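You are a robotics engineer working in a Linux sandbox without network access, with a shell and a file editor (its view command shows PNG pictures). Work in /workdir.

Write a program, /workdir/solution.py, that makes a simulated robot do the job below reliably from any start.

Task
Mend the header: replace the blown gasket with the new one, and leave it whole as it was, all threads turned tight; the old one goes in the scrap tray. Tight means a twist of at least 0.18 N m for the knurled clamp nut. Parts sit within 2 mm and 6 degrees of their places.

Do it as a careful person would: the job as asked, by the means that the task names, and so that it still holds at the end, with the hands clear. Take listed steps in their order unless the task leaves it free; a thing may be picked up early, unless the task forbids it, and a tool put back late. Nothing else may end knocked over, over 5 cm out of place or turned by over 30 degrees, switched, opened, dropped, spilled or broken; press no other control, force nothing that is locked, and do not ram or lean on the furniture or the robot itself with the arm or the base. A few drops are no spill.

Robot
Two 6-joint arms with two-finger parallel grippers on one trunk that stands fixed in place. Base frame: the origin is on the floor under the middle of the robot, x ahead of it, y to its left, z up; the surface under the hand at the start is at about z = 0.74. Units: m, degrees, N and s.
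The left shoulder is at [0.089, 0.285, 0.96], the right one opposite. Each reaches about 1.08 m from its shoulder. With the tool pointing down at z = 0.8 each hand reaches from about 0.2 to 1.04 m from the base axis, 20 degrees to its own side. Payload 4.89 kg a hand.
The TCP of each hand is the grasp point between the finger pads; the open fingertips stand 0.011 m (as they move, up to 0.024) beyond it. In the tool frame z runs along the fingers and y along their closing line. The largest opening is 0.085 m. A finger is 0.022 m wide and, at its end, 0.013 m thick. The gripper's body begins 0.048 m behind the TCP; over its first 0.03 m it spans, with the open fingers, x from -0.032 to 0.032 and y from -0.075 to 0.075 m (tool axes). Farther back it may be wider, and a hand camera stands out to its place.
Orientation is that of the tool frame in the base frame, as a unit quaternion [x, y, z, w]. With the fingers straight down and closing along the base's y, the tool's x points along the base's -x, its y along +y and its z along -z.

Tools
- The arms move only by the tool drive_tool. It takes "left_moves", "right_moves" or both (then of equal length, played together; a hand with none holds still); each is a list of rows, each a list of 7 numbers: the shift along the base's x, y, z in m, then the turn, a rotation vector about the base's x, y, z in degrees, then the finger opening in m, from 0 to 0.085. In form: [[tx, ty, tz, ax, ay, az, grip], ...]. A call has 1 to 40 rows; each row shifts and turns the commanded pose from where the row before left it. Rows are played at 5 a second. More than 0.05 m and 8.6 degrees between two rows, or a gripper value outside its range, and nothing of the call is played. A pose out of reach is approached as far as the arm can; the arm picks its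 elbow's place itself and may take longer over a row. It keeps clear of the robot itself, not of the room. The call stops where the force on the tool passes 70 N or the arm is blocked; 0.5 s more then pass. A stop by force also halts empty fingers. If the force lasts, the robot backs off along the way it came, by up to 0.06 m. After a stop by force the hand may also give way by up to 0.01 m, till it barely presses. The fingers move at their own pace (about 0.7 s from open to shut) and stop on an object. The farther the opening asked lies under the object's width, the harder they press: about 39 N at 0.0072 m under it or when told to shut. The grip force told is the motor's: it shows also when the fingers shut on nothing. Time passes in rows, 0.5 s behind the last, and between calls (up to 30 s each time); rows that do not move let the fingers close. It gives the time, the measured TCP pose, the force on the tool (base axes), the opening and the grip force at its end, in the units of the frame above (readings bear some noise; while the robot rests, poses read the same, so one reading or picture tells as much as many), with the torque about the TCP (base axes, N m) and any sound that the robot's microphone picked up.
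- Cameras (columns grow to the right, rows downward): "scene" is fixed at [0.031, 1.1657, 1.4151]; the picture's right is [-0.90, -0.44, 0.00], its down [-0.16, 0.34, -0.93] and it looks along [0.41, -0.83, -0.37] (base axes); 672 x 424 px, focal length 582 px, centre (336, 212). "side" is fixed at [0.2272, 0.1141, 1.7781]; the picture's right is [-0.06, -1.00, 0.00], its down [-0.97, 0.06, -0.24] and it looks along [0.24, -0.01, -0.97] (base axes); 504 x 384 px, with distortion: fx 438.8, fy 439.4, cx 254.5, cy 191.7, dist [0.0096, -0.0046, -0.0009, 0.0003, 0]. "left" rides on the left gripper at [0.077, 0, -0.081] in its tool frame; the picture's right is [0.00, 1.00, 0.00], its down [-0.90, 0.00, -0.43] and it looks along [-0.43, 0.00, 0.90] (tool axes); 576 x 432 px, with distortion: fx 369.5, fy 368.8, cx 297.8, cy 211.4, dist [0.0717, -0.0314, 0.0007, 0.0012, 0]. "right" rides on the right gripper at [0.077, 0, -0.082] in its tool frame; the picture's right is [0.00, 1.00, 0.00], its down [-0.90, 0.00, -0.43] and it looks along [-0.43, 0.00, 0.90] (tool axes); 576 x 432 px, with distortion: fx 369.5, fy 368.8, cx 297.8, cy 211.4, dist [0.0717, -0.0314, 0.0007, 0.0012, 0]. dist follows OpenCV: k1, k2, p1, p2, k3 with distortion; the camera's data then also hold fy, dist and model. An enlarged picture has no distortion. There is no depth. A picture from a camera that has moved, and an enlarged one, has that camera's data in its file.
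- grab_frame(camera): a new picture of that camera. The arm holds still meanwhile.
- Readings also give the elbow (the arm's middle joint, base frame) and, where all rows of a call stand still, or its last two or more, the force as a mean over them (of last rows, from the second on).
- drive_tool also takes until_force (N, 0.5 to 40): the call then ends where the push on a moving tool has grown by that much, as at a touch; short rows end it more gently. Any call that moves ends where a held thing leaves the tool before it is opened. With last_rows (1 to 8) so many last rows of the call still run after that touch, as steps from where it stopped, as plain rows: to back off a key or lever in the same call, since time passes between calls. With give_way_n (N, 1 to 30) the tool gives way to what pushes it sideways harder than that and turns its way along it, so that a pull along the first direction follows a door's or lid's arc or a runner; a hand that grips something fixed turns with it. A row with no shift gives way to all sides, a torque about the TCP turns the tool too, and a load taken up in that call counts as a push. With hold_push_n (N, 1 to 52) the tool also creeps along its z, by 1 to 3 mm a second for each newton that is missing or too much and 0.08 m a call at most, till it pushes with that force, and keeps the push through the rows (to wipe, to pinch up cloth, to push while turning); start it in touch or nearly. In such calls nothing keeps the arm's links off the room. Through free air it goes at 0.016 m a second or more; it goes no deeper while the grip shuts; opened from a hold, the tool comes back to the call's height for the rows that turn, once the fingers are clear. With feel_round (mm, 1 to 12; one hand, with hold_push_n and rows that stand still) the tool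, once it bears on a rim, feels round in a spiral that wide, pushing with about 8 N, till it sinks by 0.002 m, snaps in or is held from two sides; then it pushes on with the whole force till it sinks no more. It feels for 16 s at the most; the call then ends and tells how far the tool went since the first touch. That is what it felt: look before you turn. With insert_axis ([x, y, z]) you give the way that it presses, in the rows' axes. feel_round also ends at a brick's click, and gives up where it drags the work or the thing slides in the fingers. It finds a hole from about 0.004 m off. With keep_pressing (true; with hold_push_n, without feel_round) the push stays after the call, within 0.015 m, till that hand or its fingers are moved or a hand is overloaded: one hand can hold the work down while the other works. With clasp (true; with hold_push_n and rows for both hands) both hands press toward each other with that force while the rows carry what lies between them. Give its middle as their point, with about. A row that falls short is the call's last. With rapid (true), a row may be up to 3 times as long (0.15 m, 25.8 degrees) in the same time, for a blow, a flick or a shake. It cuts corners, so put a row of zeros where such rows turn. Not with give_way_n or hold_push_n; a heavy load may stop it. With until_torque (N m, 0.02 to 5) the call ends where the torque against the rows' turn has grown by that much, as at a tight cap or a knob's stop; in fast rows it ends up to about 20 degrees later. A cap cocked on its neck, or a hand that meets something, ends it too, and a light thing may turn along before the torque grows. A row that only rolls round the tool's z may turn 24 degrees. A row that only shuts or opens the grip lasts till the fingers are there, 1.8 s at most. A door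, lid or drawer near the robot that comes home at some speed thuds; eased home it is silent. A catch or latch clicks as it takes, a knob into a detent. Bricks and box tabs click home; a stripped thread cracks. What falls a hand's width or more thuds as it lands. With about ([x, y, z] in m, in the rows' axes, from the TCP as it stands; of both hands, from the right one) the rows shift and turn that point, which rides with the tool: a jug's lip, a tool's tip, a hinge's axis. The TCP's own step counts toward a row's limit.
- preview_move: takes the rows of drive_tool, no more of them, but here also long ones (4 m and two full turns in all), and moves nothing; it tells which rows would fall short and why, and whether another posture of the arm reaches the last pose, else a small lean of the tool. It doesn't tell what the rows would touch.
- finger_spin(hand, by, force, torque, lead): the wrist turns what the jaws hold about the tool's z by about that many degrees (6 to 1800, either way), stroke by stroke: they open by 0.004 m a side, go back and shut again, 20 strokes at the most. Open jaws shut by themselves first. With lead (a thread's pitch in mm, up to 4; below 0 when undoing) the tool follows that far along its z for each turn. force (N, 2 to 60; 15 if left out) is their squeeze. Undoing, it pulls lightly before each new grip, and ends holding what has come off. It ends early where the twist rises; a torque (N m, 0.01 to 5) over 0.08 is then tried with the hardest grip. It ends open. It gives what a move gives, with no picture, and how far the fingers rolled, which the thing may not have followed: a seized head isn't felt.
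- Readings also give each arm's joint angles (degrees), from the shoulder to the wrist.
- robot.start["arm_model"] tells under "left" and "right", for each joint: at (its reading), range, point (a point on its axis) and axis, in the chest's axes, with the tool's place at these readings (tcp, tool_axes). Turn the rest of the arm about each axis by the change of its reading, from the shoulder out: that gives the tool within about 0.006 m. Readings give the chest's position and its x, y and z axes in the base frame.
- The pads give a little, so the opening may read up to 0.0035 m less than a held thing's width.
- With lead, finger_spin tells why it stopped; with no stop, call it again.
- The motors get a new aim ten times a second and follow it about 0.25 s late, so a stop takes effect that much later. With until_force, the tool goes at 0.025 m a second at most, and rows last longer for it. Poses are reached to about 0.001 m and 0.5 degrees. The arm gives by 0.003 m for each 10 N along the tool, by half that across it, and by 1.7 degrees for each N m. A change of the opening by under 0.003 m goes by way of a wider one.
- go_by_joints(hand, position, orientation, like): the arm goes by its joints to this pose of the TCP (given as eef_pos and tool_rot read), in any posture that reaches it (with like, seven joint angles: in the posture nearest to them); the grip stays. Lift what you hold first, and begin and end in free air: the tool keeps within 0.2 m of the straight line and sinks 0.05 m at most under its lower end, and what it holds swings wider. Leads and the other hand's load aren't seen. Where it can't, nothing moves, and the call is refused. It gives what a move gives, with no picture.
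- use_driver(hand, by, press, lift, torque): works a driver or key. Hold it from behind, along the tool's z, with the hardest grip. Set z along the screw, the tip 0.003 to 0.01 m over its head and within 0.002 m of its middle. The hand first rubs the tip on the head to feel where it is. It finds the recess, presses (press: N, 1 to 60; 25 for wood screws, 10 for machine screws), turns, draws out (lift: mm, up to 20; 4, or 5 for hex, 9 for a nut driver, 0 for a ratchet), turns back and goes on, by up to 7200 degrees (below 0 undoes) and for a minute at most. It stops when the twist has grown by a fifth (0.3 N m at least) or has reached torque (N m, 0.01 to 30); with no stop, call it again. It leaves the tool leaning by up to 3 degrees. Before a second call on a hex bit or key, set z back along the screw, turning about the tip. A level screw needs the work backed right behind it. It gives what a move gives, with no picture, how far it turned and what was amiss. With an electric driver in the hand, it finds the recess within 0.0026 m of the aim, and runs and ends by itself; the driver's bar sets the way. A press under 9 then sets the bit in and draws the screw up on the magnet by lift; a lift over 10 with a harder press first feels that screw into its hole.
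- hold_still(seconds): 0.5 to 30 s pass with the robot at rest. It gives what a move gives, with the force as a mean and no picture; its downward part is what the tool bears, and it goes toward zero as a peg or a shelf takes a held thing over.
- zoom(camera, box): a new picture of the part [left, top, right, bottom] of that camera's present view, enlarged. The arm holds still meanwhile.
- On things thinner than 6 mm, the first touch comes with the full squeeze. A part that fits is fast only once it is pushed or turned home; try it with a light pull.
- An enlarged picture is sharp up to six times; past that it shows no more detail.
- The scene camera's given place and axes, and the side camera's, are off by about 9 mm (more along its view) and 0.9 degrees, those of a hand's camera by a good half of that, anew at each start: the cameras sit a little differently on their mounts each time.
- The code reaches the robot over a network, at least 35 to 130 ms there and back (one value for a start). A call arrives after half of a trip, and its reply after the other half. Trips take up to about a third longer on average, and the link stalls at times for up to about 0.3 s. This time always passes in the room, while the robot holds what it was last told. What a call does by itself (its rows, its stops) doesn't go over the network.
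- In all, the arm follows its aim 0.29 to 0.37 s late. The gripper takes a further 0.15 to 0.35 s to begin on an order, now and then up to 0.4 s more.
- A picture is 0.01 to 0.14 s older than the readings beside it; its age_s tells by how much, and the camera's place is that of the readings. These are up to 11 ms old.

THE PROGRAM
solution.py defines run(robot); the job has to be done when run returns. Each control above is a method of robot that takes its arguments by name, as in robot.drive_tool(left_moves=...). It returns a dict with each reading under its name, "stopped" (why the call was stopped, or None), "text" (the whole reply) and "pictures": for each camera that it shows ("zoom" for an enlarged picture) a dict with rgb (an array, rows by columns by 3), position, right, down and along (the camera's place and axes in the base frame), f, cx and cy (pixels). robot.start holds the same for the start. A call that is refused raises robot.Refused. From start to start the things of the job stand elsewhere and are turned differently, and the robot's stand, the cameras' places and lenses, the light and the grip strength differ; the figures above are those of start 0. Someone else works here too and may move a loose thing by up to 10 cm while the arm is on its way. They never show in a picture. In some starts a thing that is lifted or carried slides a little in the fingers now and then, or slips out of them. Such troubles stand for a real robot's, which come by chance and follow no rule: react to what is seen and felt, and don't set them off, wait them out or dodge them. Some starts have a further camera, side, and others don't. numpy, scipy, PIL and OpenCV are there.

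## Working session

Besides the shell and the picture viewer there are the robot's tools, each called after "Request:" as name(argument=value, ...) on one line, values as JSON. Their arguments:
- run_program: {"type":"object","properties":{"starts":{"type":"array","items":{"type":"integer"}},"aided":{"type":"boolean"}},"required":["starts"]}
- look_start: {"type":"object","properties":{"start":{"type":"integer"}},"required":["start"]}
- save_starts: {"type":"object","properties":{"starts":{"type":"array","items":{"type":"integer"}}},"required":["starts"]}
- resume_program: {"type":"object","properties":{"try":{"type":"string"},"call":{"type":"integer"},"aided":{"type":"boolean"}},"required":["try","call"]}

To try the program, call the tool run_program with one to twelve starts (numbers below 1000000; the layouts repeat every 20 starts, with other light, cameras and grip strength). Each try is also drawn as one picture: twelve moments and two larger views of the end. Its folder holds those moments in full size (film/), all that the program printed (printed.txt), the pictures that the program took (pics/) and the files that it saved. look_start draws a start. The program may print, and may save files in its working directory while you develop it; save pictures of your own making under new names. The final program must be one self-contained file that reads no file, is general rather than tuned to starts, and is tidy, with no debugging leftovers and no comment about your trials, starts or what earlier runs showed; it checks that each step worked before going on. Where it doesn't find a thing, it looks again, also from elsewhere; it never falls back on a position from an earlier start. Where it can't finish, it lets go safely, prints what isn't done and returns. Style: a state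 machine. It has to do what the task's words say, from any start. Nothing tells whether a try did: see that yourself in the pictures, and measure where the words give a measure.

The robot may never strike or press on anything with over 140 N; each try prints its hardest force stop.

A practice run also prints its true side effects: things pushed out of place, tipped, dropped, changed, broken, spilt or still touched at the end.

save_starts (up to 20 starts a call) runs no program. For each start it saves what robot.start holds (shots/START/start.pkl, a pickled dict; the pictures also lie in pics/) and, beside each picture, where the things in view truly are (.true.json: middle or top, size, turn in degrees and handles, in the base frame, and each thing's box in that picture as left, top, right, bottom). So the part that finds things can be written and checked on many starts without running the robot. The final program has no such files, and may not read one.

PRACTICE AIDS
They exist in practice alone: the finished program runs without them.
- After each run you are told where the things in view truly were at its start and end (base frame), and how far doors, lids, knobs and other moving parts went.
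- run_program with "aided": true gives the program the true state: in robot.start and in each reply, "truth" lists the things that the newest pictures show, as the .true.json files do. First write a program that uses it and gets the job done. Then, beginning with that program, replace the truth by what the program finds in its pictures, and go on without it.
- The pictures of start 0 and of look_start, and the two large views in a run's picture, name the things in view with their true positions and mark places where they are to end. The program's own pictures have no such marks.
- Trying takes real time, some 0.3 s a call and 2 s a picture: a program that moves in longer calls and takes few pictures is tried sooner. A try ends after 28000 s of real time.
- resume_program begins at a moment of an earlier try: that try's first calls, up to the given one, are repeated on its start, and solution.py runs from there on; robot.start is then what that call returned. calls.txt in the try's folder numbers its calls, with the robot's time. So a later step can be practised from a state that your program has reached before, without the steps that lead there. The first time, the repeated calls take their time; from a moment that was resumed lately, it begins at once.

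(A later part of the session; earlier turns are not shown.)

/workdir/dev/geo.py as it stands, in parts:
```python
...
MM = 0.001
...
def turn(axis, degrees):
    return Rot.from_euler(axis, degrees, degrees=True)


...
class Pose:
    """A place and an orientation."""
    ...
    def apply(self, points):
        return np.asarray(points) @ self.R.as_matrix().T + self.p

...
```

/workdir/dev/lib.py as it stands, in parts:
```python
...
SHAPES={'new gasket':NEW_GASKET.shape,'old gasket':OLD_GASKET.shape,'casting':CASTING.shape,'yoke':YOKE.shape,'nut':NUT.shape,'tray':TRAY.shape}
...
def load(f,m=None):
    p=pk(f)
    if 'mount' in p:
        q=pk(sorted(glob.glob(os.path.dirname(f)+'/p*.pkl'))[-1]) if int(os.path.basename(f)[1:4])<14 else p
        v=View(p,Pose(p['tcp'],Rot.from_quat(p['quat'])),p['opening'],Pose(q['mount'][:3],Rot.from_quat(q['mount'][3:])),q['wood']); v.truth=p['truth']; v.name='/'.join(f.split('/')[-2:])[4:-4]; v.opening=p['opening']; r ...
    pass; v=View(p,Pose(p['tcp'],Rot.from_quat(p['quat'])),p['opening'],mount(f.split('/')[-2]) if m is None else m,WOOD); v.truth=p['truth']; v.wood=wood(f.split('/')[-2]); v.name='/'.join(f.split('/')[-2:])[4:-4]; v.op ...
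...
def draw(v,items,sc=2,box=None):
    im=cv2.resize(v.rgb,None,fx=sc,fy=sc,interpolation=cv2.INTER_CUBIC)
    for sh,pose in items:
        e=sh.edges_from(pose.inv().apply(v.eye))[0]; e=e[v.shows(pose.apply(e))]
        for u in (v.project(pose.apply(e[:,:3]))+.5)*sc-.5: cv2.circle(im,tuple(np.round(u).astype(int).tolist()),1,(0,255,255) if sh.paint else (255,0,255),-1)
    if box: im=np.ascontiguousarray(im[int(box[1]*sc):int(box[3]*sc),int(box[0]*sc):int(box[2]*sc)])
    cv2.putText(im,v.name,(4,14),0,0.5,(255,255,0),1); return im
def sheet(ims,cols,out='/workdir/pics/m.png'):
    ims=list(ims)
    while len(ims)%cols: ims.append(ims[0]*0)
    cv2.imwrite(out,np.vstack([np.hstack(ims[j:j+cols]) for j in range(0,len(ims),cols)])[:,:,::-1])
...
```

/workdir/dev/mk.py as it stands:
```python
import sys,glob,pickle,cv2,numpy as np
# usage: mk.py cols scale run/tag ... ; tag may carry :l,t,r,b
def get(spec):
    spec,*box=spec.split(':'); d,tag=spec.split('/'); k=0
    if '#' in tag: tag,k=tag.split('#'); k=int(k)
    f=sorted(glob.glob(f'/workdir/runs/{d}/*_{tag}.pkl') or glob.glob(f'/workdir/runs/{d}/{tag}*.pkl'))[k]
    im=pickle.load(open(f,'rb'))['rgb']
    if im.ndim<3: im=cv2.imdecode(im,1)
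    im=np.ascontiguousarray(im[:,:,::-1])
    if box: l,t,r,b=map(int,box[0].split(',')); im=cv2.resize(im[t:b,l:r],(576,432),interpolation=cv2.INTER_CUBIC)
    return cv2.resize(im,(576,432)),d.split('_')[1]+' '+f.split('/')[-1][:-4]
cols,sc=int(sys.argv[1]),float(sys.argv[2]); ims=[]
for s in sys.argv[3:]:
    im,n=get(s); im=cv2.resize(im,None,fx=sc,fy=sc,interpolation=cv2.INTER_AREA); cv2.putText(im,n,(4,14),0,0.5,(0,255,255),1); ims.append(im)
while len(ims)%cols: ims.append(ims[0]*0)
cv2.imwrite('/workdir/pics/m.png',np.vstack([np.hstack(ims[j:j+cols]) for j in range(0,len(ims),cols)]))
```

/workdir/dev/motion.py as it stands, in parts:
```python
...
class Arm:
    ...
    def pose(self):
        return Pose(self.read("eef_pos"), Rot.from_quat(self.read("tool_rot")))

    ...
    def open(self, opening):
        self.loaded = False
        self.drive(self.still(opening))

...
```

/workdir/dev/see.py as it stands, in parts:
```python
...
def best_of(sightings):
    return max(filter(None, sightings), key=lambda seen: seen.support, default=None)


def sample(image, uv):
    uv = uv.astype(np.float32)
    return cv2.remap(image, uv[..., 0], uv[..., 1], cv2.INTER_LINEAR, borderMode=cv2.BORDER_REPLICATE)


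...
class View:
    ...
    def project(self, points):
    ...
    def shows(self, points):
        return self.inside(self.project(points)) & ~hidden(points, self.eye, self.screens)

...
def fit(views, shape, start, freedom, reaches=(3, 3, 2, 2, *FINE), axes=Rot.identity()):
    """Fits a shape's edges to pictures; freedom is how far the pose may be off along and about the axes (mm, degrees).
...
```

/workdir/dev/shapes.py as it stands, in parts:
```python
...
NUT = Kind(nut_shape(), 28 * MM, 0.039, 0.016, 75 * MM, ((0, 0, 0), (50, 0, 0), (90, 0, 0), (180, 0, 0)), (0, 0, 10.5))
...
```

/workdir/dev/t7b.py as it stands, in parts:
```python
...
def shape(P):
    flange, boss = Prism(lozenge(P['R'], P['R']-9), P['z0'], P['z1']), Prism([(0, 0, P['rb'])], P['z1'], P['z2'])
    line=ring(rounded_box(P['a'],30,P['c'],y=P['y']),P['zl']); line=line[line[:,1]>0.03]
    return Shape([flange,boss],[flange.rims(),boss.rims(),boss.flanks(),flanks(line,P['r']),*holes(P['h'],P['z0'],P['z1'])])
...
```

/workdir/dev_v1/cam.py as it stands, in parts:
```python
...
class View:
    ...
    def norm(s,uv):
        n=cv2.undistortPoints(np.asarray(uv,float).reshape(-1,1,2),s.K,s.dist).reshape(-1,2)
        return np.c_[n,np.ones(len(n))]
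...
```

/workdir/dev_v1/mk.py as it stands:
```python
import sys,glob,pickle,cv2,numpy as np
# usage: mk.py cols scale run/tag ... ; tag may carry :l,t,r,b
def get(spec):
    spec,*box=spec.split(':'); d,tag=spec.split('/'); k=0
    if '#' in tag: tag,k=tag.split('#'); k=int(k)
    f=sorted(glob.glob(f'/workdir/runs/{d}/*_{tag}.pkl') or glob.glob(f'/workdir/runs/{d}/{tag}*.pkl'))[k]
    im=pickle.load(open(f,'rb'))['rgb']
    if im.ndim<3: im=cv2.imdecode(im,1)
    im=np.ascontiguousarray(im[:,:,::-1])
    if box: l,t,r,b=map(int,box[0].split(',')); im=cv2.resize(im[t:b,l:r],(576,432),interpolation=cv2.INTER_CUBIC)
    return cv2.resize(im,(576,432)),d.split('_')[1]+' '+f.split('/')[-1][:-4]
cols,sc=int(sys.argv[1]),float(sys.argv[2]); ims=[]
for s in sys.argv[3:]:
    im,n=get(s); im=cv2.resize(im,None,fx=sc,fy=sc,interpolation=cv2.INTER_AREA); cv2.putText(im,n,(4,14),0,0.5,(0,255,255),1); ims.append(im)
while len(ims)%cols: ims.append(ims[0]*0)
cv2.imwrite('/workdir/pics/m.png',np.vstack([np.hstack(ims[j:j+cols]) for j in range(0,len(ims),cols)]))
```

```bash
cd /workdir/runs; for s in 28 29; do echo == $s; grep -v -E "  fit|  pic|stop" 023_start$s/trace.txt | awk '/DROP/{f=1} f' | cut -c1-150 | head -90; done
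```

```text
== 28
== 29
152 #54   DROP first nut
157 #57 RECOVER first nut the bench at [428.1  40.8 859.8] yaw -90.0 tilt 0.6 err [  1.1 -69.2  44.8] 0.0 tilt 0
170 #63   search first nut at [277.5 123.8 739.4] yaw -90.0 tilt 0.2 err [ 2.6  3.8 -5.6] -0.0 tilt 90
170 #63 FIND first nut the bench at [277.5 123.8 739.4] yaw -90.0 tilt 0.2 err [ 2.6  3.8 -5.6] -0.0 tilt 90
178 #65   search first nut at [270.6 113.  751.8] yaw -33.5 tilt 89.9 err [ 0.  -0.3 -1.2] -0.5 tilt 90
178 #65 FIND first nut the bench at [270.6 113.  751.8] yaw -33.5 tilt 89.9 err [ 0.  -0.3 -1.2] -0.5 tilt 90
186 #67   search first nut at [270.1 112.6 751.9] yaw -33.1 tilt 90.4 err [-0.4 -0.7 -1.2] -0.1 tilt 90
186 #67 GRASP first nut the bench at [270.1 112.6 751.9] yaw -33.1 tilt 90.4 err [-0.4 -0.7 -1.2] -0.1 tilt 90
194 #72 FIND first nut the bench at [270.1 112.6 751.9] yaw -33.1 tilt 90.4 err [-0.4 -0.7 -1.2] -0.1 tilt 90
199 #75   search first nut at [270.  112.7 752. ] yaw -32.9 tilt 90.7 err [-0.5 -0.7 -1.2] 0.1 tilt 90
199 #75 GRASP first nut the bench at [270.  112.7 752. ] yaw -32.9 tilt 90.7 err [-0.5 -0.7 -1.2] 0.1 tilt 90
208 #80 FIND first nut the bench at [270.  112.7 752. ] yaw -32.9 tilt 90.7 err [-0.5 -0.7 -1.2] 0.1 tilt 90
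213 #83   search first nut at [270.  112.8 752. ] yaw -32.7 tilt 90.8 err [-0.5 -0.5 -1.1] 0.3 tilt 90
213 #83 GRASP first nut the bench at [270.  112.8 752. ] yaw -32.7 tilt 90.8 err [-0.5 -0.5 -1.1] 0.3 tilt 90
219 #86 FIND first nut the bench at [270.  112.8 752. ] yaw -32.7 tilt 90.8 err [-0.5 -0.5 -1.1] 0.3 tilt 90
229 #89   search first nut at [270.9 113.2 752. ] yaw -33.0 tilt 90.8 err [ 0.4 -0.2 -1.1] -0.0 tilt 90
229 #89 GRASP first nut the bench at [270.9 113.2 752. ] yaw -33.0 tilt 90.8 err [ 0.4 -0.2 -1.1] -0.0 tilt 90
242 #95 FIND first nut the bench at [270.9 113.2 752. ] yaw -33.0 tilt 90.8 err [ 0.4 -0.2 -1.1] -0.0 tilt 90
252 #98   search first nut at [270.1 112.7 752. ] yaw -32.6 tilt 90.8 err [-0.4 -0.6 -1.1] 0.4 tilt 90
252 #98 GRASP first nut the bench at [270.1 112.7 752. ] yaw -32.6 tilt 90.8 err [-0.4 -0.6 -1.1] 0.4 tilt 90
261 #104 FIND first nut the bench at [270.1 112.7 752. ] yaw -32.6 tilt 90.8 err [-0.4 -0.6 -1.1] 0.4 tilt 90
267 #107   search first nut at [270.6 113.4 752. ] yaw -32.2 tilt 91.1 err [ 0.   0.  -1.1] -0.2 tilt 90
267 #107 GRASP first nut the bench at [270.6 113.4 752. ] yaw -32.2 tilt 91.1 err [ 0.   0.  -1.1] -0.2 tilt 90
281 #112 LIFT first nut the bench at [270.4 112.9 752. ] yaw -32.1 tilt 91.0 err [-0.2 -0.4 -1.1] -0.1 tilt 90
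288 #115   hold True [-10.4   0.   14.6] at [270.6 112.8 874.7] yaw -33.3 tilt 90.1 err [ 0.  -0.6 -1.3] -0.3 tilt 90
288 #115 TURN_UP first nut the bench at [270.6 112.8 874.7] yaw -33.3 tilt 90.1 err [ 0.  -0.6 -1.3] -0.3 tilt 90
323 #122 FIND first nut the bench at [249.8 122.9 751.9] yaw -89.6 tilt 89.9 err [-0.2  5.  -1.1] 0.4 tilt 90
326 #124   search first nut at [249.3 118.4 751.8] yaw -90.2 tilt 90.2 err [-0.7  0.3 -1.2] -0.2 tilt 90
326 #124 GRASP first nut the bench at [249.3 118.4 751.8] yaw -90.2 tilt 90.2 err [-0.7  0.3 -1.2] -0.2 tilt 90
338 #129 FIND first nut the bench at [249.3 118.4 751.8] yaw -90.2 tilt 90.2 err [-0.7  0.3 -1.2] -0.2 tilt 90
343 #132   search first nut at [249.6 118.  751.9] yaw -89.1 tilt 90.5 err [-0.4 -0.  -1.2] -0.1 tilt 90
343 #132 GRASP first nut the bench at [249.6 118.  751.9] yaw -89.1 tilt 90.5 err [-0.4 -0.  -1.2] -0.1 tilt 90
351 #136 FIND first nut the bench at [249.6 118.  751.9] yaw -89.1 tilt 90.5 err [-0.4 -0.  -1.2] -0.1 tilt 90
356 #139   search first nut at [249.3 117.8 751.9] yaw -88.6 tilt 90.6 err [-0.7 -0.2 -1.2] 0.4 tilt 90
356 #139 GRASP first nut the bench at [249.3 117.8 751.9] yaw -88.6 tilt 90.6 err [-0.7 -0.2 -1.2] 0.4 tilt 90
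366 #145 FIND first nut the bench at [249.3 117.8 751.9] yaw -88.6 tilt 90.6 err [-0.7 -0.2 -1.2] 0.4 tilt 90
376 #148   search first nut at [250.1 117.6 751.9] yaw -89.0 tilt 90.4 err [ 0.1 -0.4 -1.2] 0.0 tilt 90
376 #148 GRASP first nut the bench at [250.1 117.6 751.9] yaw -89.0 tilt 90.4 err [ 0.1 -0.4 -1.2] 0.0 tilt 90
385 #153 FIND first nut the bench at [250.1 117.6 751.9] yaw -89.0 tilt 90.4 err [ 0.1 -0.4 -1.2] 0.0 tilt 90
395 #156   search first nut at [249.2 118.  751.9] yaw -88.6 tilt 90.6 err [-0.8  0.  -1.2] 0.4 tilt 90
395 #156 GRASP first nut the bench at [249.2 118.  751.9] yaw -88.6 tilt 90.6 err [-0.8  0.  -1.2] 0.4 tilt 90
404 #161 FIND first nut the bench at [249.2 118.  751.9] yaw -88.6 tilt 90.6 err [-0.8  0.  -1.2] 0.4 tilt 90
410 #164   search first nut at [249.9 118.  751.9] yaw -88.6 tilt 90.6 err [-0.1  0.  -1.2] 0.4 tilt 90
410 #164 GRASP first nut the bench at [249.9 118.  751.9] yaw -88.6 tilt 90.6 err [-0.1  0.  -1.2] 0.4 tilt 90
421 #170 LIFT first nut the bench at [249.6 118.1 751.9] yaw -88.8 tilt 90.5 err [-0.4  0.1 -1.2] 0.2 tilt 90
428 #173   hold True [-10.2  -0.2  15. ] at [250.6 118.8 875.1] yaw -88.9 tilt 90.4 err [-0.4 -0.1 -0.9] 0.1 tilt 90
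428 #173 TURN_UP first nut the bench at [250.6 118.8 875.1] yaw -88.9 tilt 90.4 err [-0.4 -0.1 -0.9] 0.1 tilt 90
459 #180 FIND first nut the bench at [250.  122.2 752.2] yaw -89.6 tilt 90.3 err [ 0.   0.2 -0.8] 0.4 tilt 90
462 #182   search first nut at [250.4 121.8 751.9] yaw -89.0 tilt 90.6 err [ 0.4 -0.2 -1.2] 0.0 tilt 90
462 #182 GRASP first nut the bench at [250.4 121.8 751.9] yaw -89.0 tilt 90.6 err [ 0.4 -0.2 -1.2] 0.0 tilt 90
474 #189 LIFT first nut the bench at [250.1 122.1 751.9] yaw -89.2 tilt 90.5 err [ 0.1  0.1 -1.2] -0.2 tilt 90
481 #192   hold True [-9.7 -0.2 12.6] at [249.7 122.3 874.8] yaw -89.3 tilt 90.5 err [-0.3  0.3 -0.2] -0.3 tilt 90
481 #192 TURN_UP first nut the bench at [249.7 122.3 874.8] yaw -89.3 tilt 90.5 err [-0.3  0.3 -0.2] -0.3 tilt 90
514 #199 FIND first nut the bench at [249.9 122.1 752. ] yaw -89.5 tilt 90.4 err [-0.1  0.  -1. ] -0.5 tilt 90
517 #201   search first nut at [249.9 122.  751.9] yaw -89.0 tilt 90.6 err [-0.1 -0.  -1.2] -0.0 tilt 90
517 #201 GRASP first nut the bench at [249.9 122.  751.9] yaw -89.0 tilt 90.6 err [-0.1 -0.  -1.2] -0.0 tilt 90
531 #207 LIFT first nut the bench at [249.8 122.  751.9] yaw -89.2 tilt 90.5 err [-0.2 -0.  -1.2] -0.2 tilt 90
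538 #210   hold True [-10.4  -0.2  14.3] at [250.  122.1 873.8] yaw -89.3 tilt 90.4 err [-0.   0.1 -0.2] -0.3 tilt 90
538 #210 TURN_UP first nut the bench at [250.  122.1 873.8] yaw -89.3 tilt 90.4 err [-0.   0.1 -0.2] -0.3 tilt 90
574 #217 FIND first nut the bench at [249.6 122.8 752. ] yaw -89.3 tilt 90.4 err [-0.4 -0.2 -1. ] -0.3 tilt 90
577 #219   search first nut at [249.4 123.2 751.9] yaw -89.1 tilt 90.4 err [-0.6  0.3 -1.2] -0.1 tilt 90
577 #219 GRASP first nut the bench at [249.4 123.2 751.9] yaw -89.1 tilt 90.4 err [-0.6  0.3 -1.2] -0.1 tilt 90
585 #223 FIND first nut the bench at [249.4 123.2 751.9] yaw -89.1 tilt 90.4 err [-0.6  0.3 -1.2] -0.1 tilt 90
591 #226   search first nut at [249.5 123.1 751.9] yaw -89.1 tilt 90.5 err [-0.5  0.1 -1.2] -0.1 tilt 90
591 #226 GRASP first nut the bench at [249.5 123.1 751.9] yaw -89.1 tilt 90.5 err [-0.5  0.1 -1.2] -0.1 tilt 90
600 #232 FIND first nut the bench at [249.5 123.1 751.9] yaw -89.1 tilt 90.5 err [-0.5  0.1 -1.2] -0.1 tilt 90
610 #235   search first nut at [249.2 122.8 751.8] yaw -89.4 tilt 90.2 err [-0.8 -0.2 -1.2] -0.4 tilt 90
610 #235 GRASP first nut the bench at [249.2 122.8 751.8] yaw -89.4 tilt 90.2 err [-0.8 -0.2 -1.2] -0.4 tilt 90
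625 #242 LIFT first nut the bench at [249.5 122.7 751.8] yaw -89.7 tilt 90.3 err [ 0.5 -0.3 -1.2] 0.3 tilt 90
632 #245   hold True [ 9.4 -0.2 22. ] at [249.4 123.1 873.9] yaw -88.3 tilt 91.1 err [ 0.4  0.1 -1.2] -0.3 tilt 90
632 #245 TURN_UP first nut the bench at [249.4 123.1 873.9] yaw -88.3 tilt 91.1 err [ 0.4  0.1 -1.2] -0.3 tilt 90
664 #252 FIND first nut the bench at [248.3 112.8 751.2] yaw -88.5 tilt 91.1 err [ 0.3 -0.2 -1.9] -0.5 tilt 90
671 #254   search first nut at [248.1 112.6 752. ] yaw -88.6 tilt 90.8 err [ 0.1 -0.3 -1.2] 0.4 tilt 90
671 #254 GRASP first nut the bench at [248.1 112.6 752. ] yaw -88.6 tilt 90.8 err [ 0.1 -0.3 -1.2] 0.4 tilt 90
681 #260 FIND first nut the bench at [248.1 112.6 752. ] yaw -88.6 tilt 90.8 err [ 0.1 -0.3 -1.2] 0.4 tilt 90
686 #263   search first nut at [248.2 113.  751.9] yaw -89.0 tilt 90.6 err [ 0.2 -0.  -1.2] -0.0 tilt 90
686 #263 GRASP first nut the bench at [248.2 113.  751.9] yaw -89.0 tilt 90.6 err [ 0.2 -0.  -1.2] -0.0 tilt 90
695 #268 FIND first nut the bench at [248.2 113.  751.9] yaw -89.0 tilt 90.6 err [ 0.2 -0.  -1.2] -0.0 tilt 90
705 #271   search first nut at [248.2 112.8 751.8] yaw -89.6 tilt 90.4 err [ 0.2 -0.3 -1.2] 0.4 tilt 90
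705 #271 GRASP first nut the bench at [248.2 112.8 751.8] yaw -89.6 tilt 90.4 err [ 0.2 -0.3 -1.2] 0.4 tilt 90
719 #276 FIND first nut the bench at [248.2 112.8 751.8] yaw -89.6 tilt 90.4 err [ 0.2 -0.3 -1.2] 0.4 tilt 90
724 #279   search first nut at [248.1 112.8 751.8] yaw -89.9 tilt 90.2 err [ 0.1 -0.3 -1.2] 0.1 tilt 90
724 #279 GRASP first nut the bench at [248.1 112.8 751.8] yaw -89.9 tilt 90.2 err [ 0.1 -0.3 -1.2] 0.1 tilt 90
738 #285 FIND first nut the bench at [248.1 112.8 751.8] yaw -89.9 tilt 90.2 err [ 0.1 -0.3 -1.2] 0.1 tilt 90
748 #288   search first nut at [247.7 112.7 751.8] yaw -89.5 tilt 90.3 err [-0.3 -0.3 -1.2] -0.5 tilt 90
748 #288 GRASP first nut the bench at [247.7 112.7 751.8] yaw -89.5 tilt 90.3 err [-0.3 -0.3 -1.2] -0.5 tilt 90
756 #293 FIND first nut the bench at [247.7 112.7 751.8] yaw -89.5 tilt 90.3 err [-0.3 -0.3 -1.2] -0.5 tilt 90
```

```bash
cd /workdir/runs; sed -n '/^186 #67 GRASP/,/^326 #124 GRASP/p' 023_start29/trace.txt | cut -c1-170 | grep -v -E "search|FIND" | head -70; python3 - <<EOF
import json,numpy as np
from scipy.spatial.transform import Rotation as R
L=json.load(open('023_start29/log.json'))
for e in L:
    if 105<e['n']<124:
        r=R.from_quat(e['quat']); print(e['n'],e['t'],e['state'],e['pos'],np.round(r.apply([0,0,1]),2),np.round(r.apply([0,1,0]),2),e['op'],[t for t in e['truth'] if 'nut' in t[0] and t[1][0]<.35])
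EOF
```

```text
186 #67 GRASP first nut the bench at [270.1 112.6 751.9] yaw -33.1 tilt 90.4 err [-0.4 -0.7 -1.2] -0.1 tilt 90
194 #72   pic p018_grasp_firstnut
194 #72     fit 0.72 paint 0.08 [270.1 112.3 752.2] tilt 90
194 #72     fit 0.70 paint 0.06 [269.9 111.8 751.9] tilt 90
199 #75   pic p019_find_firstnut
199 #75     fit 0.79 paint 0.49 [270.1 112.8 752.2] tilt 91
199 #75     fit 0.79 paint 0.49 [270.  112.7 752. ] tilt 91
199 #75 GRASP first nut the bench at [270.  112.7 752. ] yaw -32.9 tilt 90.7 err [-0.5 -0.7 -1.2] 0.1 tilt 90
208 #80   pic p020_grasp_firstnut
208 #80     fit 0.71 paint 0.06 [269.9 112.5 752.3] tilt 91
208 #80     fit 0.70 paint 0.04 [269.7 111.9 751.9] tilt 91
213 #83   pic p021_find_firstnut
213 #83     fit 0.76 paint 0.48 [270.2 113.  752.4] tilt 91
213 #83     fit 0.77 paint 0.48 [270.  112.8 752. ] tilt 91
213 #83 GRASP first nut the bench at [270.  112.8 752. ] yaw -32.7 tilt 90.8 err [-0.5 -0.5 -1.1] 0.3 tilt 90
219 #86   pic p022_grasp_firstnut
219 #86     fit 0.73 paint 0.09 [270.  112.5 752.3] tilt 91
219 #86     fit 0.72 paint 0.08 [269.8 112.  751.9] tilt 91
229 #89   pic p023_find_firstnut
229 #89     fit 0.68 paint 0.73 [270.9 113.2 752. ] tilt 91
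229 #89     fit 0.68 paint 0.73 [270.9 113.2 752. ] tilt 91
229 #89     fit 0.53 paint 0.69 [272.8 115.3 745.8] tilt 50
229 #89     fit 0.53 paint 0.69 [272.7 115.3 745.7] tilt 50
229 #89 GRASP first nut the bench at [270.9 113.2 752. ] yaw -33.0 tilt 90.8 err [ 0.4 -0.2 -1.1] -0.0 tilt 90
242 #95   pic p024_grasp_firstnut
242 #95     fit 0.80 paint 0.39 [271.1 113.4 752.1] tilt 91
242 #95     fit 0.80 paint 0.39 [271.2 113.5 752. ] tilt 91
252 #98   pic p025_find_firstnut
252 #98     fit 0.78 paint 0.50 [270.3 113.  752.6] tilt 91
252 #98     fit 0.78 paint 0.50 [270.1 112.7 752. ] tilt 91
252 #98 GRASP first nut the bench at [270.1 112.7 752. ] yaw -32.6 tilt 90.8 err [-0.4 -0.6 -1.1] 0.4 tilt 90
261 #104   pic p026_grasp_firstnut
261 #104     fit 0.71 paint 0.12 [270.1 112.5 752.3] tilt 91
261 #104     fit 0.69 paint 0.11 [269.7 112.  751.9] tilt 91
267 #107   pic p027_find_firstnut
267 #107     fit 0.64 paint 0.95 [270.6 113.4 752.1] tilt 91
267 #107     fit 0.64 paint 0.95 [270.6 113.4 752. ] tilt 91
267 #107     fit 0.53 paint 0.64 [276.4 122.3 739.5] tilt 0
267 #107     fit 0.52 paint 0.63 [276.4 122.3 739.4] tilt 0
267 #107     fit 0.60 paint 0.91 [271.  113.3 752. ] tilt 90
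267 #107     fit 0.60 paint 0.91 [270.9 113.3 751.9] tilt 90
267 #107 GRASP first nut the bench at [270.6 113.4 752. ] yaw -32.2 tilt 91.1 err [ 0.   0.  -1.1] -0.2 tilt 90
279 #111   pic p028_grasp_firstnut
279 #111     fit 0.76 paint 0.41 [270.4 113.  752.2] tilt 91
279 #111     fit 0.76 paint 0.41 [270.4 112.9 752. ] tilt 91
281 #112 LIFT first nut the bench at [270.4 112.9 752. ] yaw -32.1 tilt 91.0 err [-0.2 -0.4 -1.1] -0.1 tilt 90
288 #115   pic p029_lift_firstnut
288 #115     fit 0.92 paint 0.44 [270.7 112.7 874.8] tilt 90
288 #115     fit 0.92 paint 0.44 [270.6 112.8 874.7] tilt 90
288 #115   hold True [-10.4   0.   14.6] at [270.6 112.8 874.7] yaw -33.3 tilt 90.1 err [ 0.  -0.6 -1.3] -0.3 tilt 90
288 #115 TURN_UP first nut the bench at [270.6 112.8 874.7] yaw -33.3 tilt 90.1 err [ 0.  -0.6 -1.3] -0.3 tilt 90
319 #120   stop [0.256, 0.1228, 0.7687] [0.1, -0.1, 0.3] [0.02, 0.01, -0.01] the force on the tool changed by as much as was asked; the c
326 #124   pic p030_find_firstnut
326 #124     fit 0.67 paint 0.41 [249.3 118.4 751.8] tilt 90
326 #124     fit 0.53 paint 0.00 [238.9  41.6 746.1] tilt 50
326 #124     fit 0.54 paint 0.00 [238.4  41.5 745.7] tilt 50
326 #124 GRASP first nut the bench at [249.3 118.4 751.8] yaw -90.2 tilt 90.2 err [-0.7  0.3 -1.2] -0.2 tilt 90
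106 267.4 find [0.2724, 0.117, 0.8907] [ 0.15  0.21 -0.97] [ 0.83 -0.56  0.  ] 0.0386 [['knurled clamp nut', [0.275, 0.12, 0.753], -34.0, 90]]
108 275.4 grasp [0.2728, 0.1175, 0.8085] [ 0.14  0.21 -0.97] [ 0.83 -0.56  0.  ] 0.0386 [['knurled clamp nut', [0.275, 0.12, 0.753], -34.0, 90]]
109 278.3 grasp [0.2731, 0.1166, 0.7686] [ 0.14  0.21 -0.97] [ 0.83 -0.56  0.  ] 0.0386 [['knurled clamp nut', [0.275, 0.12, 0.753], -34.0, 90]]
110 279.3 grasp [0.2738, 0.1185, 0.7687] [ 0.14  0.21 -0.97] [ 0.83 -0.56  0.  ] 0.0386 [['knurled clamp nut', [0.275, 0.12, 0.753], -34.0, 90]]
112 281.2 grasp [0.2738, 0.1185, 0.7686] [ 0.15  0.21 -0.97] [ 0.83 -0.56  0.  ] 0.0257 [['knurled clamp nut', [0.275, 0.12, 0.753], -34.0, 90]]
113 286.9 lift [0.274, 0.118, 0.8916] [ 0.14  0.21 -0.97] [ 0.83 -0.56  0.  ] 0.0257 [['knurled clamp nut', [0.275, 0.12, 0.876], -34.0, 90]]
114 287.9 lift [0.2741, 0.118, 0.8915] [ 0.15  0.21 -0.97] [ 0.83 -0.56  0.  ] 0.0257 [['knurled clamp nut', [0.275, 0.12, 0.876], -34.0, 90]]
116 310.1 turn_up [0.2548, 0.1229, 0.8912] [ 0. -0. -1.] [ 0. -1.  0.] 0.0257 [['knurled clamp nut', [0.253, 0.123, 0.875], -78.0, 105]]
117 311.9 turn_up [0.2544, 0.1227, 0.8911] [ 0.26  0.01 -0.97] [ 0.   -1.   -0.01] 0.0257 [['knurled clamp nut', [0.256, 0.123, 0.875], -90.0, 90]]
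118 313.6 turn_up [0.2547, 0.1227, 0.8202] [ 0.26  0.   -0.97] [ 0. -1. -0.] 0.0257 [['knurled clamp nut', [0.256, 0.123, 0.804], -90.0, 90]]
119 316.7 turn_up [0.2551, 0.1234, 0.7757] [ 0.26  0.01 -0.97] [ 0.   -1.   -0.01] 0.0257 [['knurled clamp nut', [0.257, 0.124, 0.76], -90.0, 90]]
120 318.9 turn_up [0.256, 0.1228, 0.7687] [ 0.26  0.01 -0.97] [ 0.   -1.   -0.01] 0.0257 [['knurled clamp nut', [0.258, 0.123, 0.753], -90.0, 90]]
121 320.3 turn_up [0.256, 0.1228, 0.7688] [ 0.26  0.01 -0.97] [ 0.   -1.   -0.01] 0.0393 [['knurled clamp nut', [0.258, 0.118, 0.753], -90.0, 90]]
122 322.6 turn_up [0.2551, 0.1235, 0.8896] [ 0.26  0.   -0.97] [ 0. -1. -0.] 0.0393 [['knurled clamp nut', [0.258, 0.118, 0.753], -90.0, 90]]
123 326.3 find [0.2648, 0.1212, 0.8898] [-0.31 -0.   -0.95] [ 0.01 -1.   -0.  ] 0.0393 [['knurled clamp nut', [0.258, 0.118, 0.753], -90.0, 90]]
```

```bash
cd /workdir/dev; python3 mk.py 3 0.8 023_start29/p017 023_start29/p018 023_start29/p023 023_start29/p024 023_start29/p027 023_start29/p028; cat ../runs/023_start28/trace.txt | grep -v -E "  fit|  pic|stop" | sed -n '14,75p' | cut -c1-140
```

```text
157 #57 UNSCREW first nut the bench at [527.5  39.4 822.3] yaw -90.0 tilt 0.3 err [ 0.5 -0.6  0.3] 0.0 tilt 0
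173 #65 LIFT first nut the bench at [527.   39.9 827.5] yaw -89.8 tilt 0.0 err [-0.  -0.1  0.5] 0.2 tilt 0
176 #68   hold True [ 1.3  0.1 29.7] at [527.8  39.5 859.9] yaw -89.8 tilt 0.3 err [ 0.8 -0.5 -0.1] 0.2 tilt 0
176 #68 LAY_DOWN first nut the bench at [527.8  39.5 859.9] yaw -89.8 tilt 0.3 err [ 0.8 -0.5 -0.1] 0.2 tilt 0
183 #70   hold True [ 0.9  0.1 30.1] at [496.7 -65.3 859.9] yaw 165.3 tilt 0.3 err [-1.3 -0.4 -0.1] 0.3 tilt 1
193 #75 FIND first nut the bench at [497.  -65.9 739.5] yaw 135.2 tilt 0.1 err [-1.   0.  -0.5] 0.2 tilt 0
196 #77   search first nut at [497.2 -65.8 739.5] yaw 135.2 tilt 0.1 err [-0.8  0.2 -0.5] 0.2 tilt 0
196 #77 FIND second nut the bench at [526.8 109.9 814.5] yaw -89.8 tilt 0.0 err [-0.2 -0.1 -0.5] 0.2 tilt 0
201 #79   search second nut at [526.4 109.7 814.9] yaw -89.8 tilt 0.2 err [-0.5 -0.3 -0.1] 0.2 tilt 0
201 #79 UNSCREW second nut the bench at [526.4 109.7 814.9] yaw -89.8 tilt 0.2 err [-0.5 -0.3 -0.1] 0.2 tilt 0
278 #103 LIFT second nut the bench at [526.8 109.9 827. ] yaw -89.8 tilt 0.0 err [-0.2  0.9 -1. ] 0.2 tilt 0
281 #106   hold True [ 0.8 -0.2 28.5] at [527.8 108.8 861.1] yaw -89.8 tilt 0.7 err [ 0.7 -0.3  0.1] 0.2 tilt 0
281 #106 LAY_DOWN second nut the bench at [527.8 108.8 861.1] yaw -89.8 tilt 0.7 err [ 0.7 -0.3  0.1] 0.2 tilt 0
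283 #107 RECOVER second nut the bench at [527.8 108.8 861.1] yaw -89.8 tilt 0.7 err [ 20.7 143.7 121.1] 0.2 tilt 179
285 #110   search second nut at [507.8 -35.  755.7] yaw -0.0 tilt 179.7 err [ 0.8  0.  -0.3] -0.0 tilt 180
285 #110 FIND second nut the bench at [507.8 -35.  755.7] yaw -0.0 tilt 179.7 err [ 0.8  0.  -0.3] -0.0 tilt 180
295 #112   search second nut at [507.  -35.7 755.7] yaw 0.0 tilt 179.7 err [-0.  -0.6 -0.3] 0.0 tilt 180
295 #112 GRASP second nut the bench at [507.  -35.7 755.7] yaw 0.0 tilt 179.7 err [-0.  -0.6 -0.3] 0.0 tilt 180
301 #115 FIND second nut the bench at [507.  -35.7 755.7] yaw 0.0 tilt 179.7 err [-0.  -0.6 -0.3] 0.0 tilt 180
308 #118   search second nut at [507.5 -35.8 755.7] yaw 0.0 tilt 179.5 err [ 0.5 -0.8 -0.3] 0.0 tilt 180
308 #118 GRASP second nut the bench at [507.5 -35.8 755.7] yaw 0.0 tilt 179.5 err [ 0.5 -0.8 -0.3] 0.0 tilt 180
316 #122 FIND second nut the bench at [507.5 -35.8 755.7] yaw 0.0 tilt 179.5 err [ 0.5 -0.8 -0.3] 0.0 tilt 180
321 #125   search second nut at [507.6 -35.6 755.8] yaw 0.0 tilt 179.3 err [ 0.6 -0.5 -0.2] 0.0 tilt 180
321 #125 GRASP second nut the bench at [507.6 -35.6 755.8] yaw 0.0 tilt 179.3 err [ 0.6 -0.5 -0.2] 0.0 tilt 180
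331 #130 LIFT second nut the bench at [507.4 -35.6 755.8] yaw 0.0 tilt 179.3 err [-0.6 -0.5 -0.2] 0.0 tilt 180
338 #133   hold True [-0.2  0.1 12.8] at [507.9 -36.7 879.5] yaw 0.2 tilt 178.8 err [-0.1 -0.5  0.5] 0.2 tilt 180
338 #133 TURN_UP second nut the bench at [507.9 -36.7 879.5] yaw 0.2 tilt 178.8 err [-0.1 -0.5  0.5] 0.2 tilt 180
369 #142 FIND second nut the bench at [ 517.9 -262.4  756.4] yaw -29.4 tilt 103.1 err [-1.9 -2.2  1.6] -0.4 tilt 90
373 #144   search second nut at [ 519.6 -259.7  752. ] yaw -30.9 tilt 90.3 err [-0.5  0.4 -1. ] 0.1 tilt 90
373 #144 GRASP second nut the bench at [ 519.6 -259.7  752. ] yaw -30.9 tilt 90.3 err [-0.5  0.4 -1. ] 0.1 tilt 90
387 #149 LIFT second nut the bench at [ 519.8 -259.6  752.1] yaw -30.2 tilt 90.3 err [ 0.8 -0.5 -1. ] -0.2 tilt 90
394 #152   hold True [-9.8 -0.1 13.2] at [ 519.8 -259.9  875.2] yaw -30.8 tilt 90.1 err [-0.3 -0.7 -0.8] 0.2 tilt 90
394 #152 TURN_UP second nut the bench at [ 519.8 -259.9  875.2] yaw -30.8 tilt 90.1 err [-0.3 -0.7 -0.8] 0.2 tilt 90
427 #159 FIND second nut the bench at [ 529.6 -177.7  752.2] yaw -15.0 tilt 90.1 err [ 0.6 -0.4 -0.8] -0.0 tilt 90
430 #161   search second nut at [ 529.6 -177.5  752.1] yaw -14.8 tilt 90.4 err [ 0.5 -0.2 -1. ] 0.2 tilt 90
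430 #161 GRASP second nut the bench at [ 529.6 -177.5  752.1] yaw -14.8 tilt 90.4 err [ 0.5 -0.2 -1. ] 0.2 tilt 90
437 #164 FIND second nut the bench at [ 529.6 -177.5  752.1] yaw -14.8 tilt 90.4 err [ 0.5 -0.2 -1. ] 0.2 tilt 90
443 #167   search second nut at [ 529.5 -177.2  752.1] yaw -14.9 tilt 90.6 err [ 0.4  0.1 -0.9] 0.1 tilt 90
443 #167 GRASP second nut the bench at [ 529.5 -177.2  752.1] yaw -14.9 tilt 90.6 err [ 0.4  0.1 -0.9] 0.1 tilt 90
453 #171 FIND second nut the bench at [ 529.5 -177.2  752.1] yaw -14.9 tilt 90.6 err [ 0.4  0.1 -0.9] 0.1 tilt 90
459 #174   search second nut at [ 529.3 -177.2  752.2] yaw -14.7 tilt 90.8 err [ 0.3  0.1 -0.9] 0.3 tilt 90
459 #174 GRASP second nut the bench at [ 529.3 -177.2  752.2] yaw -14.7 tilt 90.8 err [ 0.3  0.1 -0.9] 0.3 tilt 90
467 #178 FIND second nut the bench at [ 529.3 -177.2  752.2] yaw -14.7 tilt 90.8 err [ 0.3  0.1 -0.9] 0.3 tilt 90
477 #181   search second nut at [ 528.8 -177.3  752.1] yaw -14.9 tilt 90.5 err [-0.3  0.  -1. ] 0.1 tilt 90
477 #181 GRASP second nut the bench at [ 528.8 -177.3  752.1] yaw -14.9 tilt 90.5 err [-0.3  0.  -1. ] 0.1 tilt 90
486 #186 FIND second nut the bench at [ 528.8 -177.3  752.1] yaw -14.9 tilt 90.5 err [-0.3  0.  -1. ] 0.1 tilt 90
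496 #189   search second nut at [ 529.5 -177.2  752.1] yaw -14.5 tilt 90.6 err [ 0.5  0.  -0.9] 0.5 tilt 90
496 #189 GRASP second nut the bench at [ 529.5 -177.2  752.1] yaw -14.5 tilt 90.6 err [ 0.5  0.  -0.9] 0.5 tilt 90
508 #193 FIND second nut the bench at [ 529.5 -177.2  752.1] yaw -14.5 tilt 90.6 err [ 0.5  0.  -0.9] 0.5 tilt 90
514 #196   search second nut at [ 529.5 -177.4  752.2] yaw -14.8 tilt 90.9 err [ 0.4 -0.1 -0.9] 0.2 tilt 90
514 #196 GRASP second nut the bench at [ 529.5 -177.4  752.2] yaw -14.8 tilt 90.9 err [ 0.4 -0.1 -0.9] 0.2 tilt 90
531 #203 LIFT second nut the bench at [ 529.3 -177.4  752.2] yaw -14.7 tilt 90.8 err [ 0.3 -0.1 -0.9] 0.3 tilt 90
538 #206   hold True [-11.3  -0.   17.4] at [ 528.8 -176.4  873.4] yaw -15.3 tilt 88.0 err [-0.3 -0.1 -0.3] -0.3 tilt 88
538 #206 TURN_UP second nut the bench at [ 528.8 -176.4  873.4] yaw -15.3 tilt 88.0 err [-0.3 -0.1 -0.3] -0.3 tilt 88
572 #213 FIND second nut the bench at [ 530.7 -178.4  752.2] yaw -15.2 tilt 87.7 err [-0.4 -0.1 -0.5] -0.2 tilt 90
582 #217   search second nut at [ 531.5 -179.   751.8] yaw -15.4 tilt 88.0 err [ 0.3 -0.7 -0.9] -0.4 tilt 90
582 #217 FIND second nut the bench at [ 531.5 -179.   751.8] yaw -15.4 tilt 88.0 err [ 0.3 -0.7 -0.9] -0.4 tilt 90
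587 #219   search second nut at [ 660.7 -186.6  752.2] yaw 3.1 tilt 90.8 err [132.1  -8.6  -0.9] 0.1 tilt 90
587 #219 FIND second nut the bench at [ 660.7 -186.6  752.2] yaw 3.1 tilt 90.8 err [132.1  -8.6  -0.9] 0.1 tilt 90
609 #225   search second nut at [ 665.5 -191.7  751.9] yaw -3.8 tilt 89.5 err [136.  -13.7  -1. ] 0.2 tilt 90
609 #225 FIND second nut the bench at [ 665.5 -191.7  751.9] yaw -3.8 tilt 89.5 err [136.  -13.7  -1. ] 0.2 tilt 90
618 #227   search second nut at [ 652.7 -234.9  752. ] yaw -87.8 tilt 89.9 err [115.7 -49.2  -1. ] 0.2 tilt 90
```

View /workdir/pics/m.png

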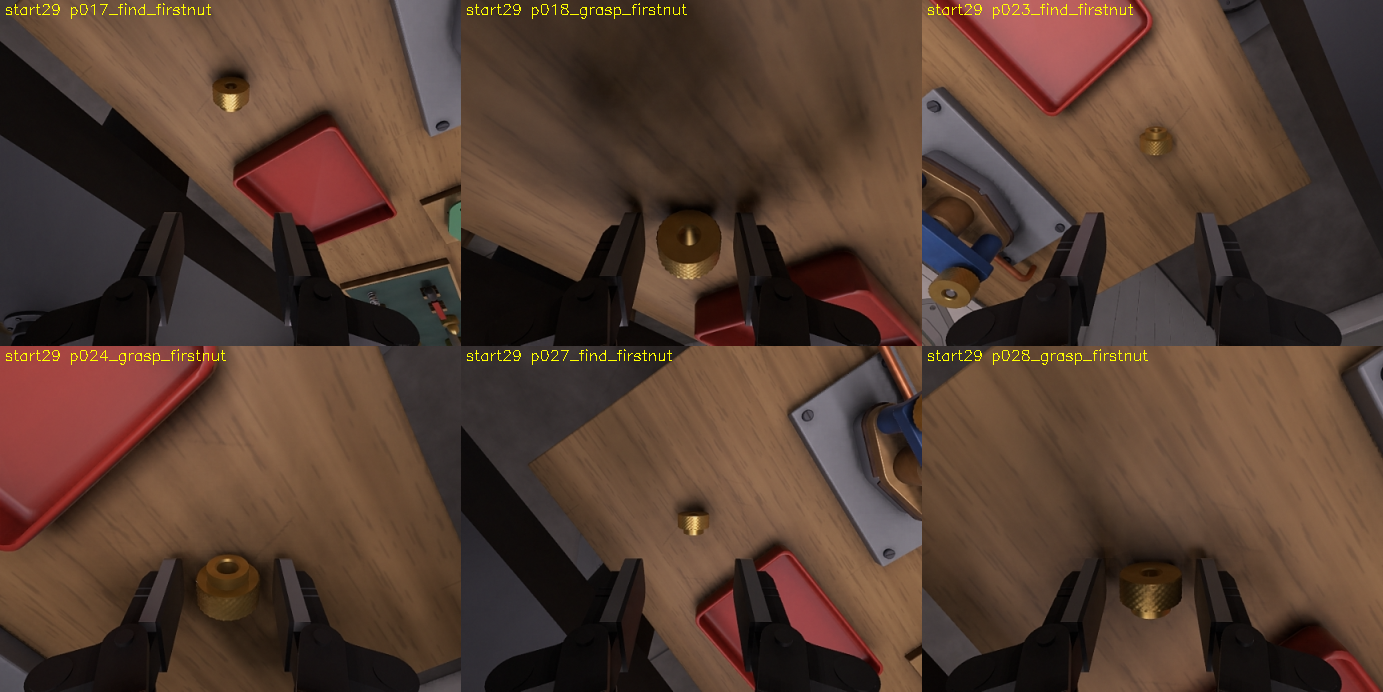

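```bash
cd /workdir/dev; cat > t8.py <<'EOF'
from lib import *
out=[]
for run in ('023_start28','023_start29','023_start27','023_start18','022_start16','022_start22','022_start32'):
    T={0:[],90:[],180:[]}
    for f in sorted(glob.glob(f'/workdir/runs/{run}/p*nut.pkl')):
        v=load(f)
        for t in v.truth or []:
            if 'nut' not in t['name'] or t['centre'][2]>0.76: continue
            k=int(round(t['tilt']/90)*90)
            R=turn('xz',(k,t['yaw'])); s=best_of(fit([v],NUT.shape,Pose(t['centre'],turn('z',a)*R)*Pose([0,0,-0.008]),(2,2,2,2,2,4)) for a in (0,180))
            if s.support<0.6: continue
            pts=s.pose.apply(NUT.shape.paint[0][1]); pts=pts[v.shows(pts)]
            if len(pts)<5: continue
            uv=v.project(pts)[None]; T[k].append(np.c_[sample(v.tint,uv)[0]-v.wood,sample(v.lab,uv)[0][:,:1]])
    for k in T:
        if T[k]: a=np.vstack(T[k]); print(run,k,len(T[k]),'r',np.percentile(a[:,0],[5,25,50,75,95]),'b',np.percentile(a[:,1],[5,25,50,75,95]),'L',np.percentile(a[:,2],[5,50,95]),v.wood); out.append(a)
    w=v.tint.reshape(-1,2)-v.wood; w=w[np.linalg.norm(w,axis=1)<0.25]; print('   wood',np.percentile(w,[2,98],axis=0).T.ravel())
a=np.vstack(out); H=np.histogram2d(a[:,0],a[:,1],[np.arange(-.3,.4,.05),np.arange(-.8,.2,.05)])[0].astype(int); print(np.arange(-.8,.2,.05)); [print('%5.2f'%r,h) for r,h in zip(np.arange(-.3,.4,.05),H)]
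EOF
python3 t8.py
```

```text
023_start28 0 45 r [-0.32 -0.21 -0.04 -0.02  0.17] b [-0.67 -0.28 -0.23 -0.18  0.04] L [31.7  59.08 98.05] [ 0.32 -0.36]
023_start28 90 37 r [-0.2  -0.02  0.03  0.1   0.16] b [-0.66 -0.46 -0.35 -0.29 -0.15] L [26.62 45.96 89.37] [ 0.32 -0.36]
023_start28 180 7 r [-0.22 -0.01  0.02  0.12  0.2 ] b [-0.82 -0.59 -0.34 -0.25 -0.04] L [22.53 35.51 91.56] [ 0.32 -0.36]
   wood [-0.12  0.04 -0.08  0.18]
023_start29 90 47 r [-0.09  0.    0.08  0.18  0.23] b [-0.77 -0.63 -0.41 -0.3  -0.17] L [ 9.87 24.43 69.13] [ 0.3  -0.32]
   wood [-0.08  0.07 -0.05  0.22]
023_start27 0 3 r [-0.15 -0.13 -0.08 -0.02  0.  ] b [-0.28 -0.21 -0.15 -0.09 -0.06] L [39.32 70.06 90.75] [ 0.24 -0.28]
   wood [-0.12  0.12 -0.08  0.2 ]
023_start18 0 3 r [-0.32 -0.32 -0.15 -0.02  0.09] b [-0.53 -0.21 -0.13 -0.03  0.02] L [40.39 65.46 98.47] [ 0.32 -0.3 ]
   wood [-0.1   0.12 -0.18  0.21]
022_start16 0 16 r [-0.04 -0.02 -0.01  0.    0.08] b [-0.42 -0.29 -0.27 -0.25 -0.23] L [38.41 56.05 81.29] [ 0.25 -0.32]
   wood [-0.12  0.11 -0.14  0.22]
022_start22 0 6 r [-0.22 -0.04 -0.03 -0.01  0.13] b [-0.49 -0.28 -0.25 -0.21 -0.03] L [32.13 52.56 89.03] [ 0.26 -0.29]
   wood [-0.1   0.11 -0.17  0.2 ]
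022_start32 0 13 r [-0.26 -0.1  -0.01  0.01  0.18] b [-0.64 -0.29 -0.24 -0.18  0.17] L [34.34 62.73 98.42] [ 0.26 -0.3 ]
   wood [-0.09  0.09 -0.14  0.21]
[-0.8  -0.75 -0.7  -0.65 -0.6  -0.55 -0.5  -0.45 -0.4  -0.35 -0.3  -0.25 -0.2  -0.15 -0.1  -0.05  0.    0.05  0.1   0.15]
-0.30 [ 0  0  0  0  0  0  0  0  0  0  0  3 71 55 16 17 21  3  2]
-0.25 [ 0  0  0  0  0  0  0  0  0  0  0 17 39 39 18 28  4  1  3]
-0.20 [ 0  0  0  0  0  0  0  0  0  0  0  9 44 36 31  9  3  4  0]
-0.15 [ 0  0  0  0  0  0  0  0  0  1  9 20 31 40 37  2  6  0  0]
-0.10 [  0   0   0   0   0   0   0   0   0  14  33 159  60  22   2   2   2   0   0]
-0.05 [  0   0   0   0   0   0   1   5  32 148 654 634  46   0   0   0   0   0   0]
-0.00 [  0   0   0   0   1   2  13  28 201 313 182  36   1   0   0   0   0   0   0]
 0.05 [  0   0   2   6  17  31  52  93 162 109  12   0   0   0   0   0   0   0   0]
 0.10 [ 9  8 17 38 67 44 51 39 26  0  0  0  0  0  0  0  0  0  0]
 0.15 [ 28  73 145 174  87  47  20   5   1   0   0   0   0   0   0   0   0   0   0]
 0.20 [32 41 25 15  4  3  1  0  0  0  0  0  0  0  0  0  0  0  0]
 0.25 [2 3 2 0 3 0 0 0 0 0 0 0 0 0 0 0 0 0 0]
 0.30 [4 3 2 1 1 0 0 0 0 0 0 0 0 0 0 0 0 0 0]
```

```bash
cd /workdir/dev; grep -A8 "^582 #217 FIND" ../runs/023_start28/trace.txt | cut -c1-140; grep -v -E "  fit|  pic|stop" ../runs/023_start28/trace.txt | tail -12 | cut -c1-140; cat > t9.py <<'EOF'
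from lib import *
import re
run=sys.argv[1]; ims=[]
for spec in sys.argv[2:]:
    n,k,x,y,z,yaw,roll=spec.split(','); v=load(glob.glob(f'/workdir/runs/{run}/p{int(n):03d}*.pkl')[0])
    ims.append(draw(v,[(SHAPES[k],Pose(np.array([x,y,z],float)*MM,turn('xz',(float(roll),float(yaw)))))],1.2))
sheet(ims,2)
EOF
grep -B6 -E "search second nut at \[ (660.7|665.5|652.7)" ../runs/023_start28/trace.txt | grep -E "pic|fit|search" | cut -c1-100
```

```text
582 #217 FIND second nut the bench at [ 531.5 -179.   751.8] yaw -15.4 tilt 88.0 err [ 0.3 -0.7 -0.9] -0.4 tilt 90
587 #219   pic p046_find_secondnut
587 #219     fit 0.50 paint 0.97 [ 530.3 -178.9  751.8] tilt 89
587 #219     fit 0.49 paint 0.97 [ 530.2 -178.9  751.8] tilt 89
587 #219     fit 0.45 paint 0.97 [ 646.7 -236.7  739.1] tilt 0
587 #219     fit 0.46 paint 0.97 [ 646.5 -236.7  739.5] tilt 0
587 #219     fit 0.47 paint 1.00 [ 660.7 -186.6  752.2] tilt 91
587 #219     fit 0.55 paint 1.00 [ 660.7 -186.6  752.2] tilt 91
587 #219     fit 0.66 paint 1.00 [ 684.7 -205.5  751.8] tilt 89
725 #257   search second nut at [ 659.6 -185.7  752.2] yaw -170.6 tilt 90.7 err [132.   -7.6  -0.9] 0.4 tilt 90
725 #257 FIND second nut the bench at [ 659.6 -185.7  752.2] yaw -170.6 tilt 90.7 err [132.   -7.6  -0.9] 0.4 tilt 90
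747 #263   search second nut at [ 666.4 -191.3  751.9] yaw 176.8 tilt 89.6 err [136.9 -13.3  -1. ] -0.2 tilt 90
747 #263 FIND second nut the bench at [ 666.4 -191.3  751.9] yaw 176.8 tilt 89.6 err [136.9 -13.3  -1. ] -0.2 tilt 90
769 #269   search second nut at [ 666.2 -192.1  751.8] yaw 174.8 tilt 88.5 err [136.4 -14.1  -1. ] -0.2 tilt 90
769 #269 FIND second nut the bench at [ 666.2 -192.1  751.8] yaw 174.8 tilt 88.5 err [136.4 -14.1  -1. ] -0.2 tilt 90
788 #275   search second nut at [ 666.6 -192.3  751.7] yaw 174.3 tilt 87.6 err [136.6 -14.2  -1. ] 0.3 tilt 90
788 #275 FIND second nut the bench at [ 666.6 -192.3  751.7] yaw 174.3 tilt 87.6 err [136.6 -14.2  -1. ] 0.3 tilt 90
807 #281   search second nut at [ 666.5 -192.4  751.6] yaw 174.7 tilt 86.7 err [136.5 -14.4  -1. ] -0.3 tilt 90
807 #281 FIND second nut the bench at [ 666.5 -192.4  751.6] yaw 174.7 tilt 86.7 err [136.5 -14.4  -1. ] -0.3 tilt 90
825 #287   search second nut at [ 666.6 -192.3  751.5] yaw 174.5 tilt 86.3 err [136.6 -14.2  -0.9] 0.5 tilt 90
825 #287 FIND second nut the bench at [ 666.6 -192.3  751.5] yaw 174.5 tilt 86.3 err [136.6 -14.2  -0.9] 0.5 tilt 90
587 #219     fit 0.47 paint 1.00 [ 660.7 -186.6  752.2] tilt 91
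587 #219     fit 0.55 paint 1.00 [ 660.7 -186.6  752.2] tilt 91
587 #219     fit 0.66 paint 1.00 [ 684.7 -205.5  751.8] tilt 89
587 #219     fit 0.67 paint 1.00 [ 684.5 -205.5  751.9] tilt 89
587 #219     fit 0.60 paint 1.00 [ 681.2 -240.   752.1] tilt 89
587 #219     fit 0.59 paint 1.00 [ 681.4 -240.   751.9] tilt 89
587 #219   search second nut at [ 660.7 -186.6  752.2] yaw 3.1 tilt 90.8 err [132.1  -8.6  -0.9] 0.1
609 #225     fit 0.62 paint 1.00 [ 669.3 -246.5  751.9] tilt 91
609 #225     fit 0.63 paint 1.00 [ 669.2 -246.5  752.1] tilt 91
609 #225     fit 0.72 paint 1.00 [ 665.3 -191.6  752.1] tilt 89
609 #225     fit 0.73 paint 1.00 [ 665.5 -191.7  751.9] tilt 89
609 #225     fit 0.61 paint 0.89 [ 440.8 -421.6  754.6] tilt 179
609 #225     fit 0.62 paint 0.89 [ 440.7 -420.7  755.7] tilt 179
609 #225   search second nut at [ 665.5 -191.7  751.9] yaw -3.8 tilt 89.5 err [136.  -13.7  -1. ] 0.
618 #227     fit 0.86 paint 0.50 [494.7 -70.1 738.9] tilt 0
618 #227     fit 0.86 paint 0.45 [495.3 -70.7 739.6] tilt 0
618 #227     fit 0.53 paint 0.97 [ 652.7 -235.2  752.2] tilt 90
618 #227     fit 0.51 paint 0.93 [ 652.7 -234.9  752. ] tilt 90
618 #227     fit 0.47 paint 0.66 [ 636.9 -233.7  752.1] tilt 91
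618 #227     fit 0.48 paint 0.62 [ 636.9 -233.6  752.1] tilt 91
618 #227   search second nut at [ 652.7 -234.9  752. ] yaw -87.8 tilt 89.9 err [115.7 -49.2  -1. ] 0
```

```bash
cd /workdir/dev; python3 t9.py 023_start28 46,nut,660.7,-186.6,752.2,3,90 47,nut,665.5,-191.7,751.9,-4,90 46,nut,530.3,-178.9,751.8,-15,90 45,nut,531.5,-179,751.8,-15,88
```

```text
(no output)
```

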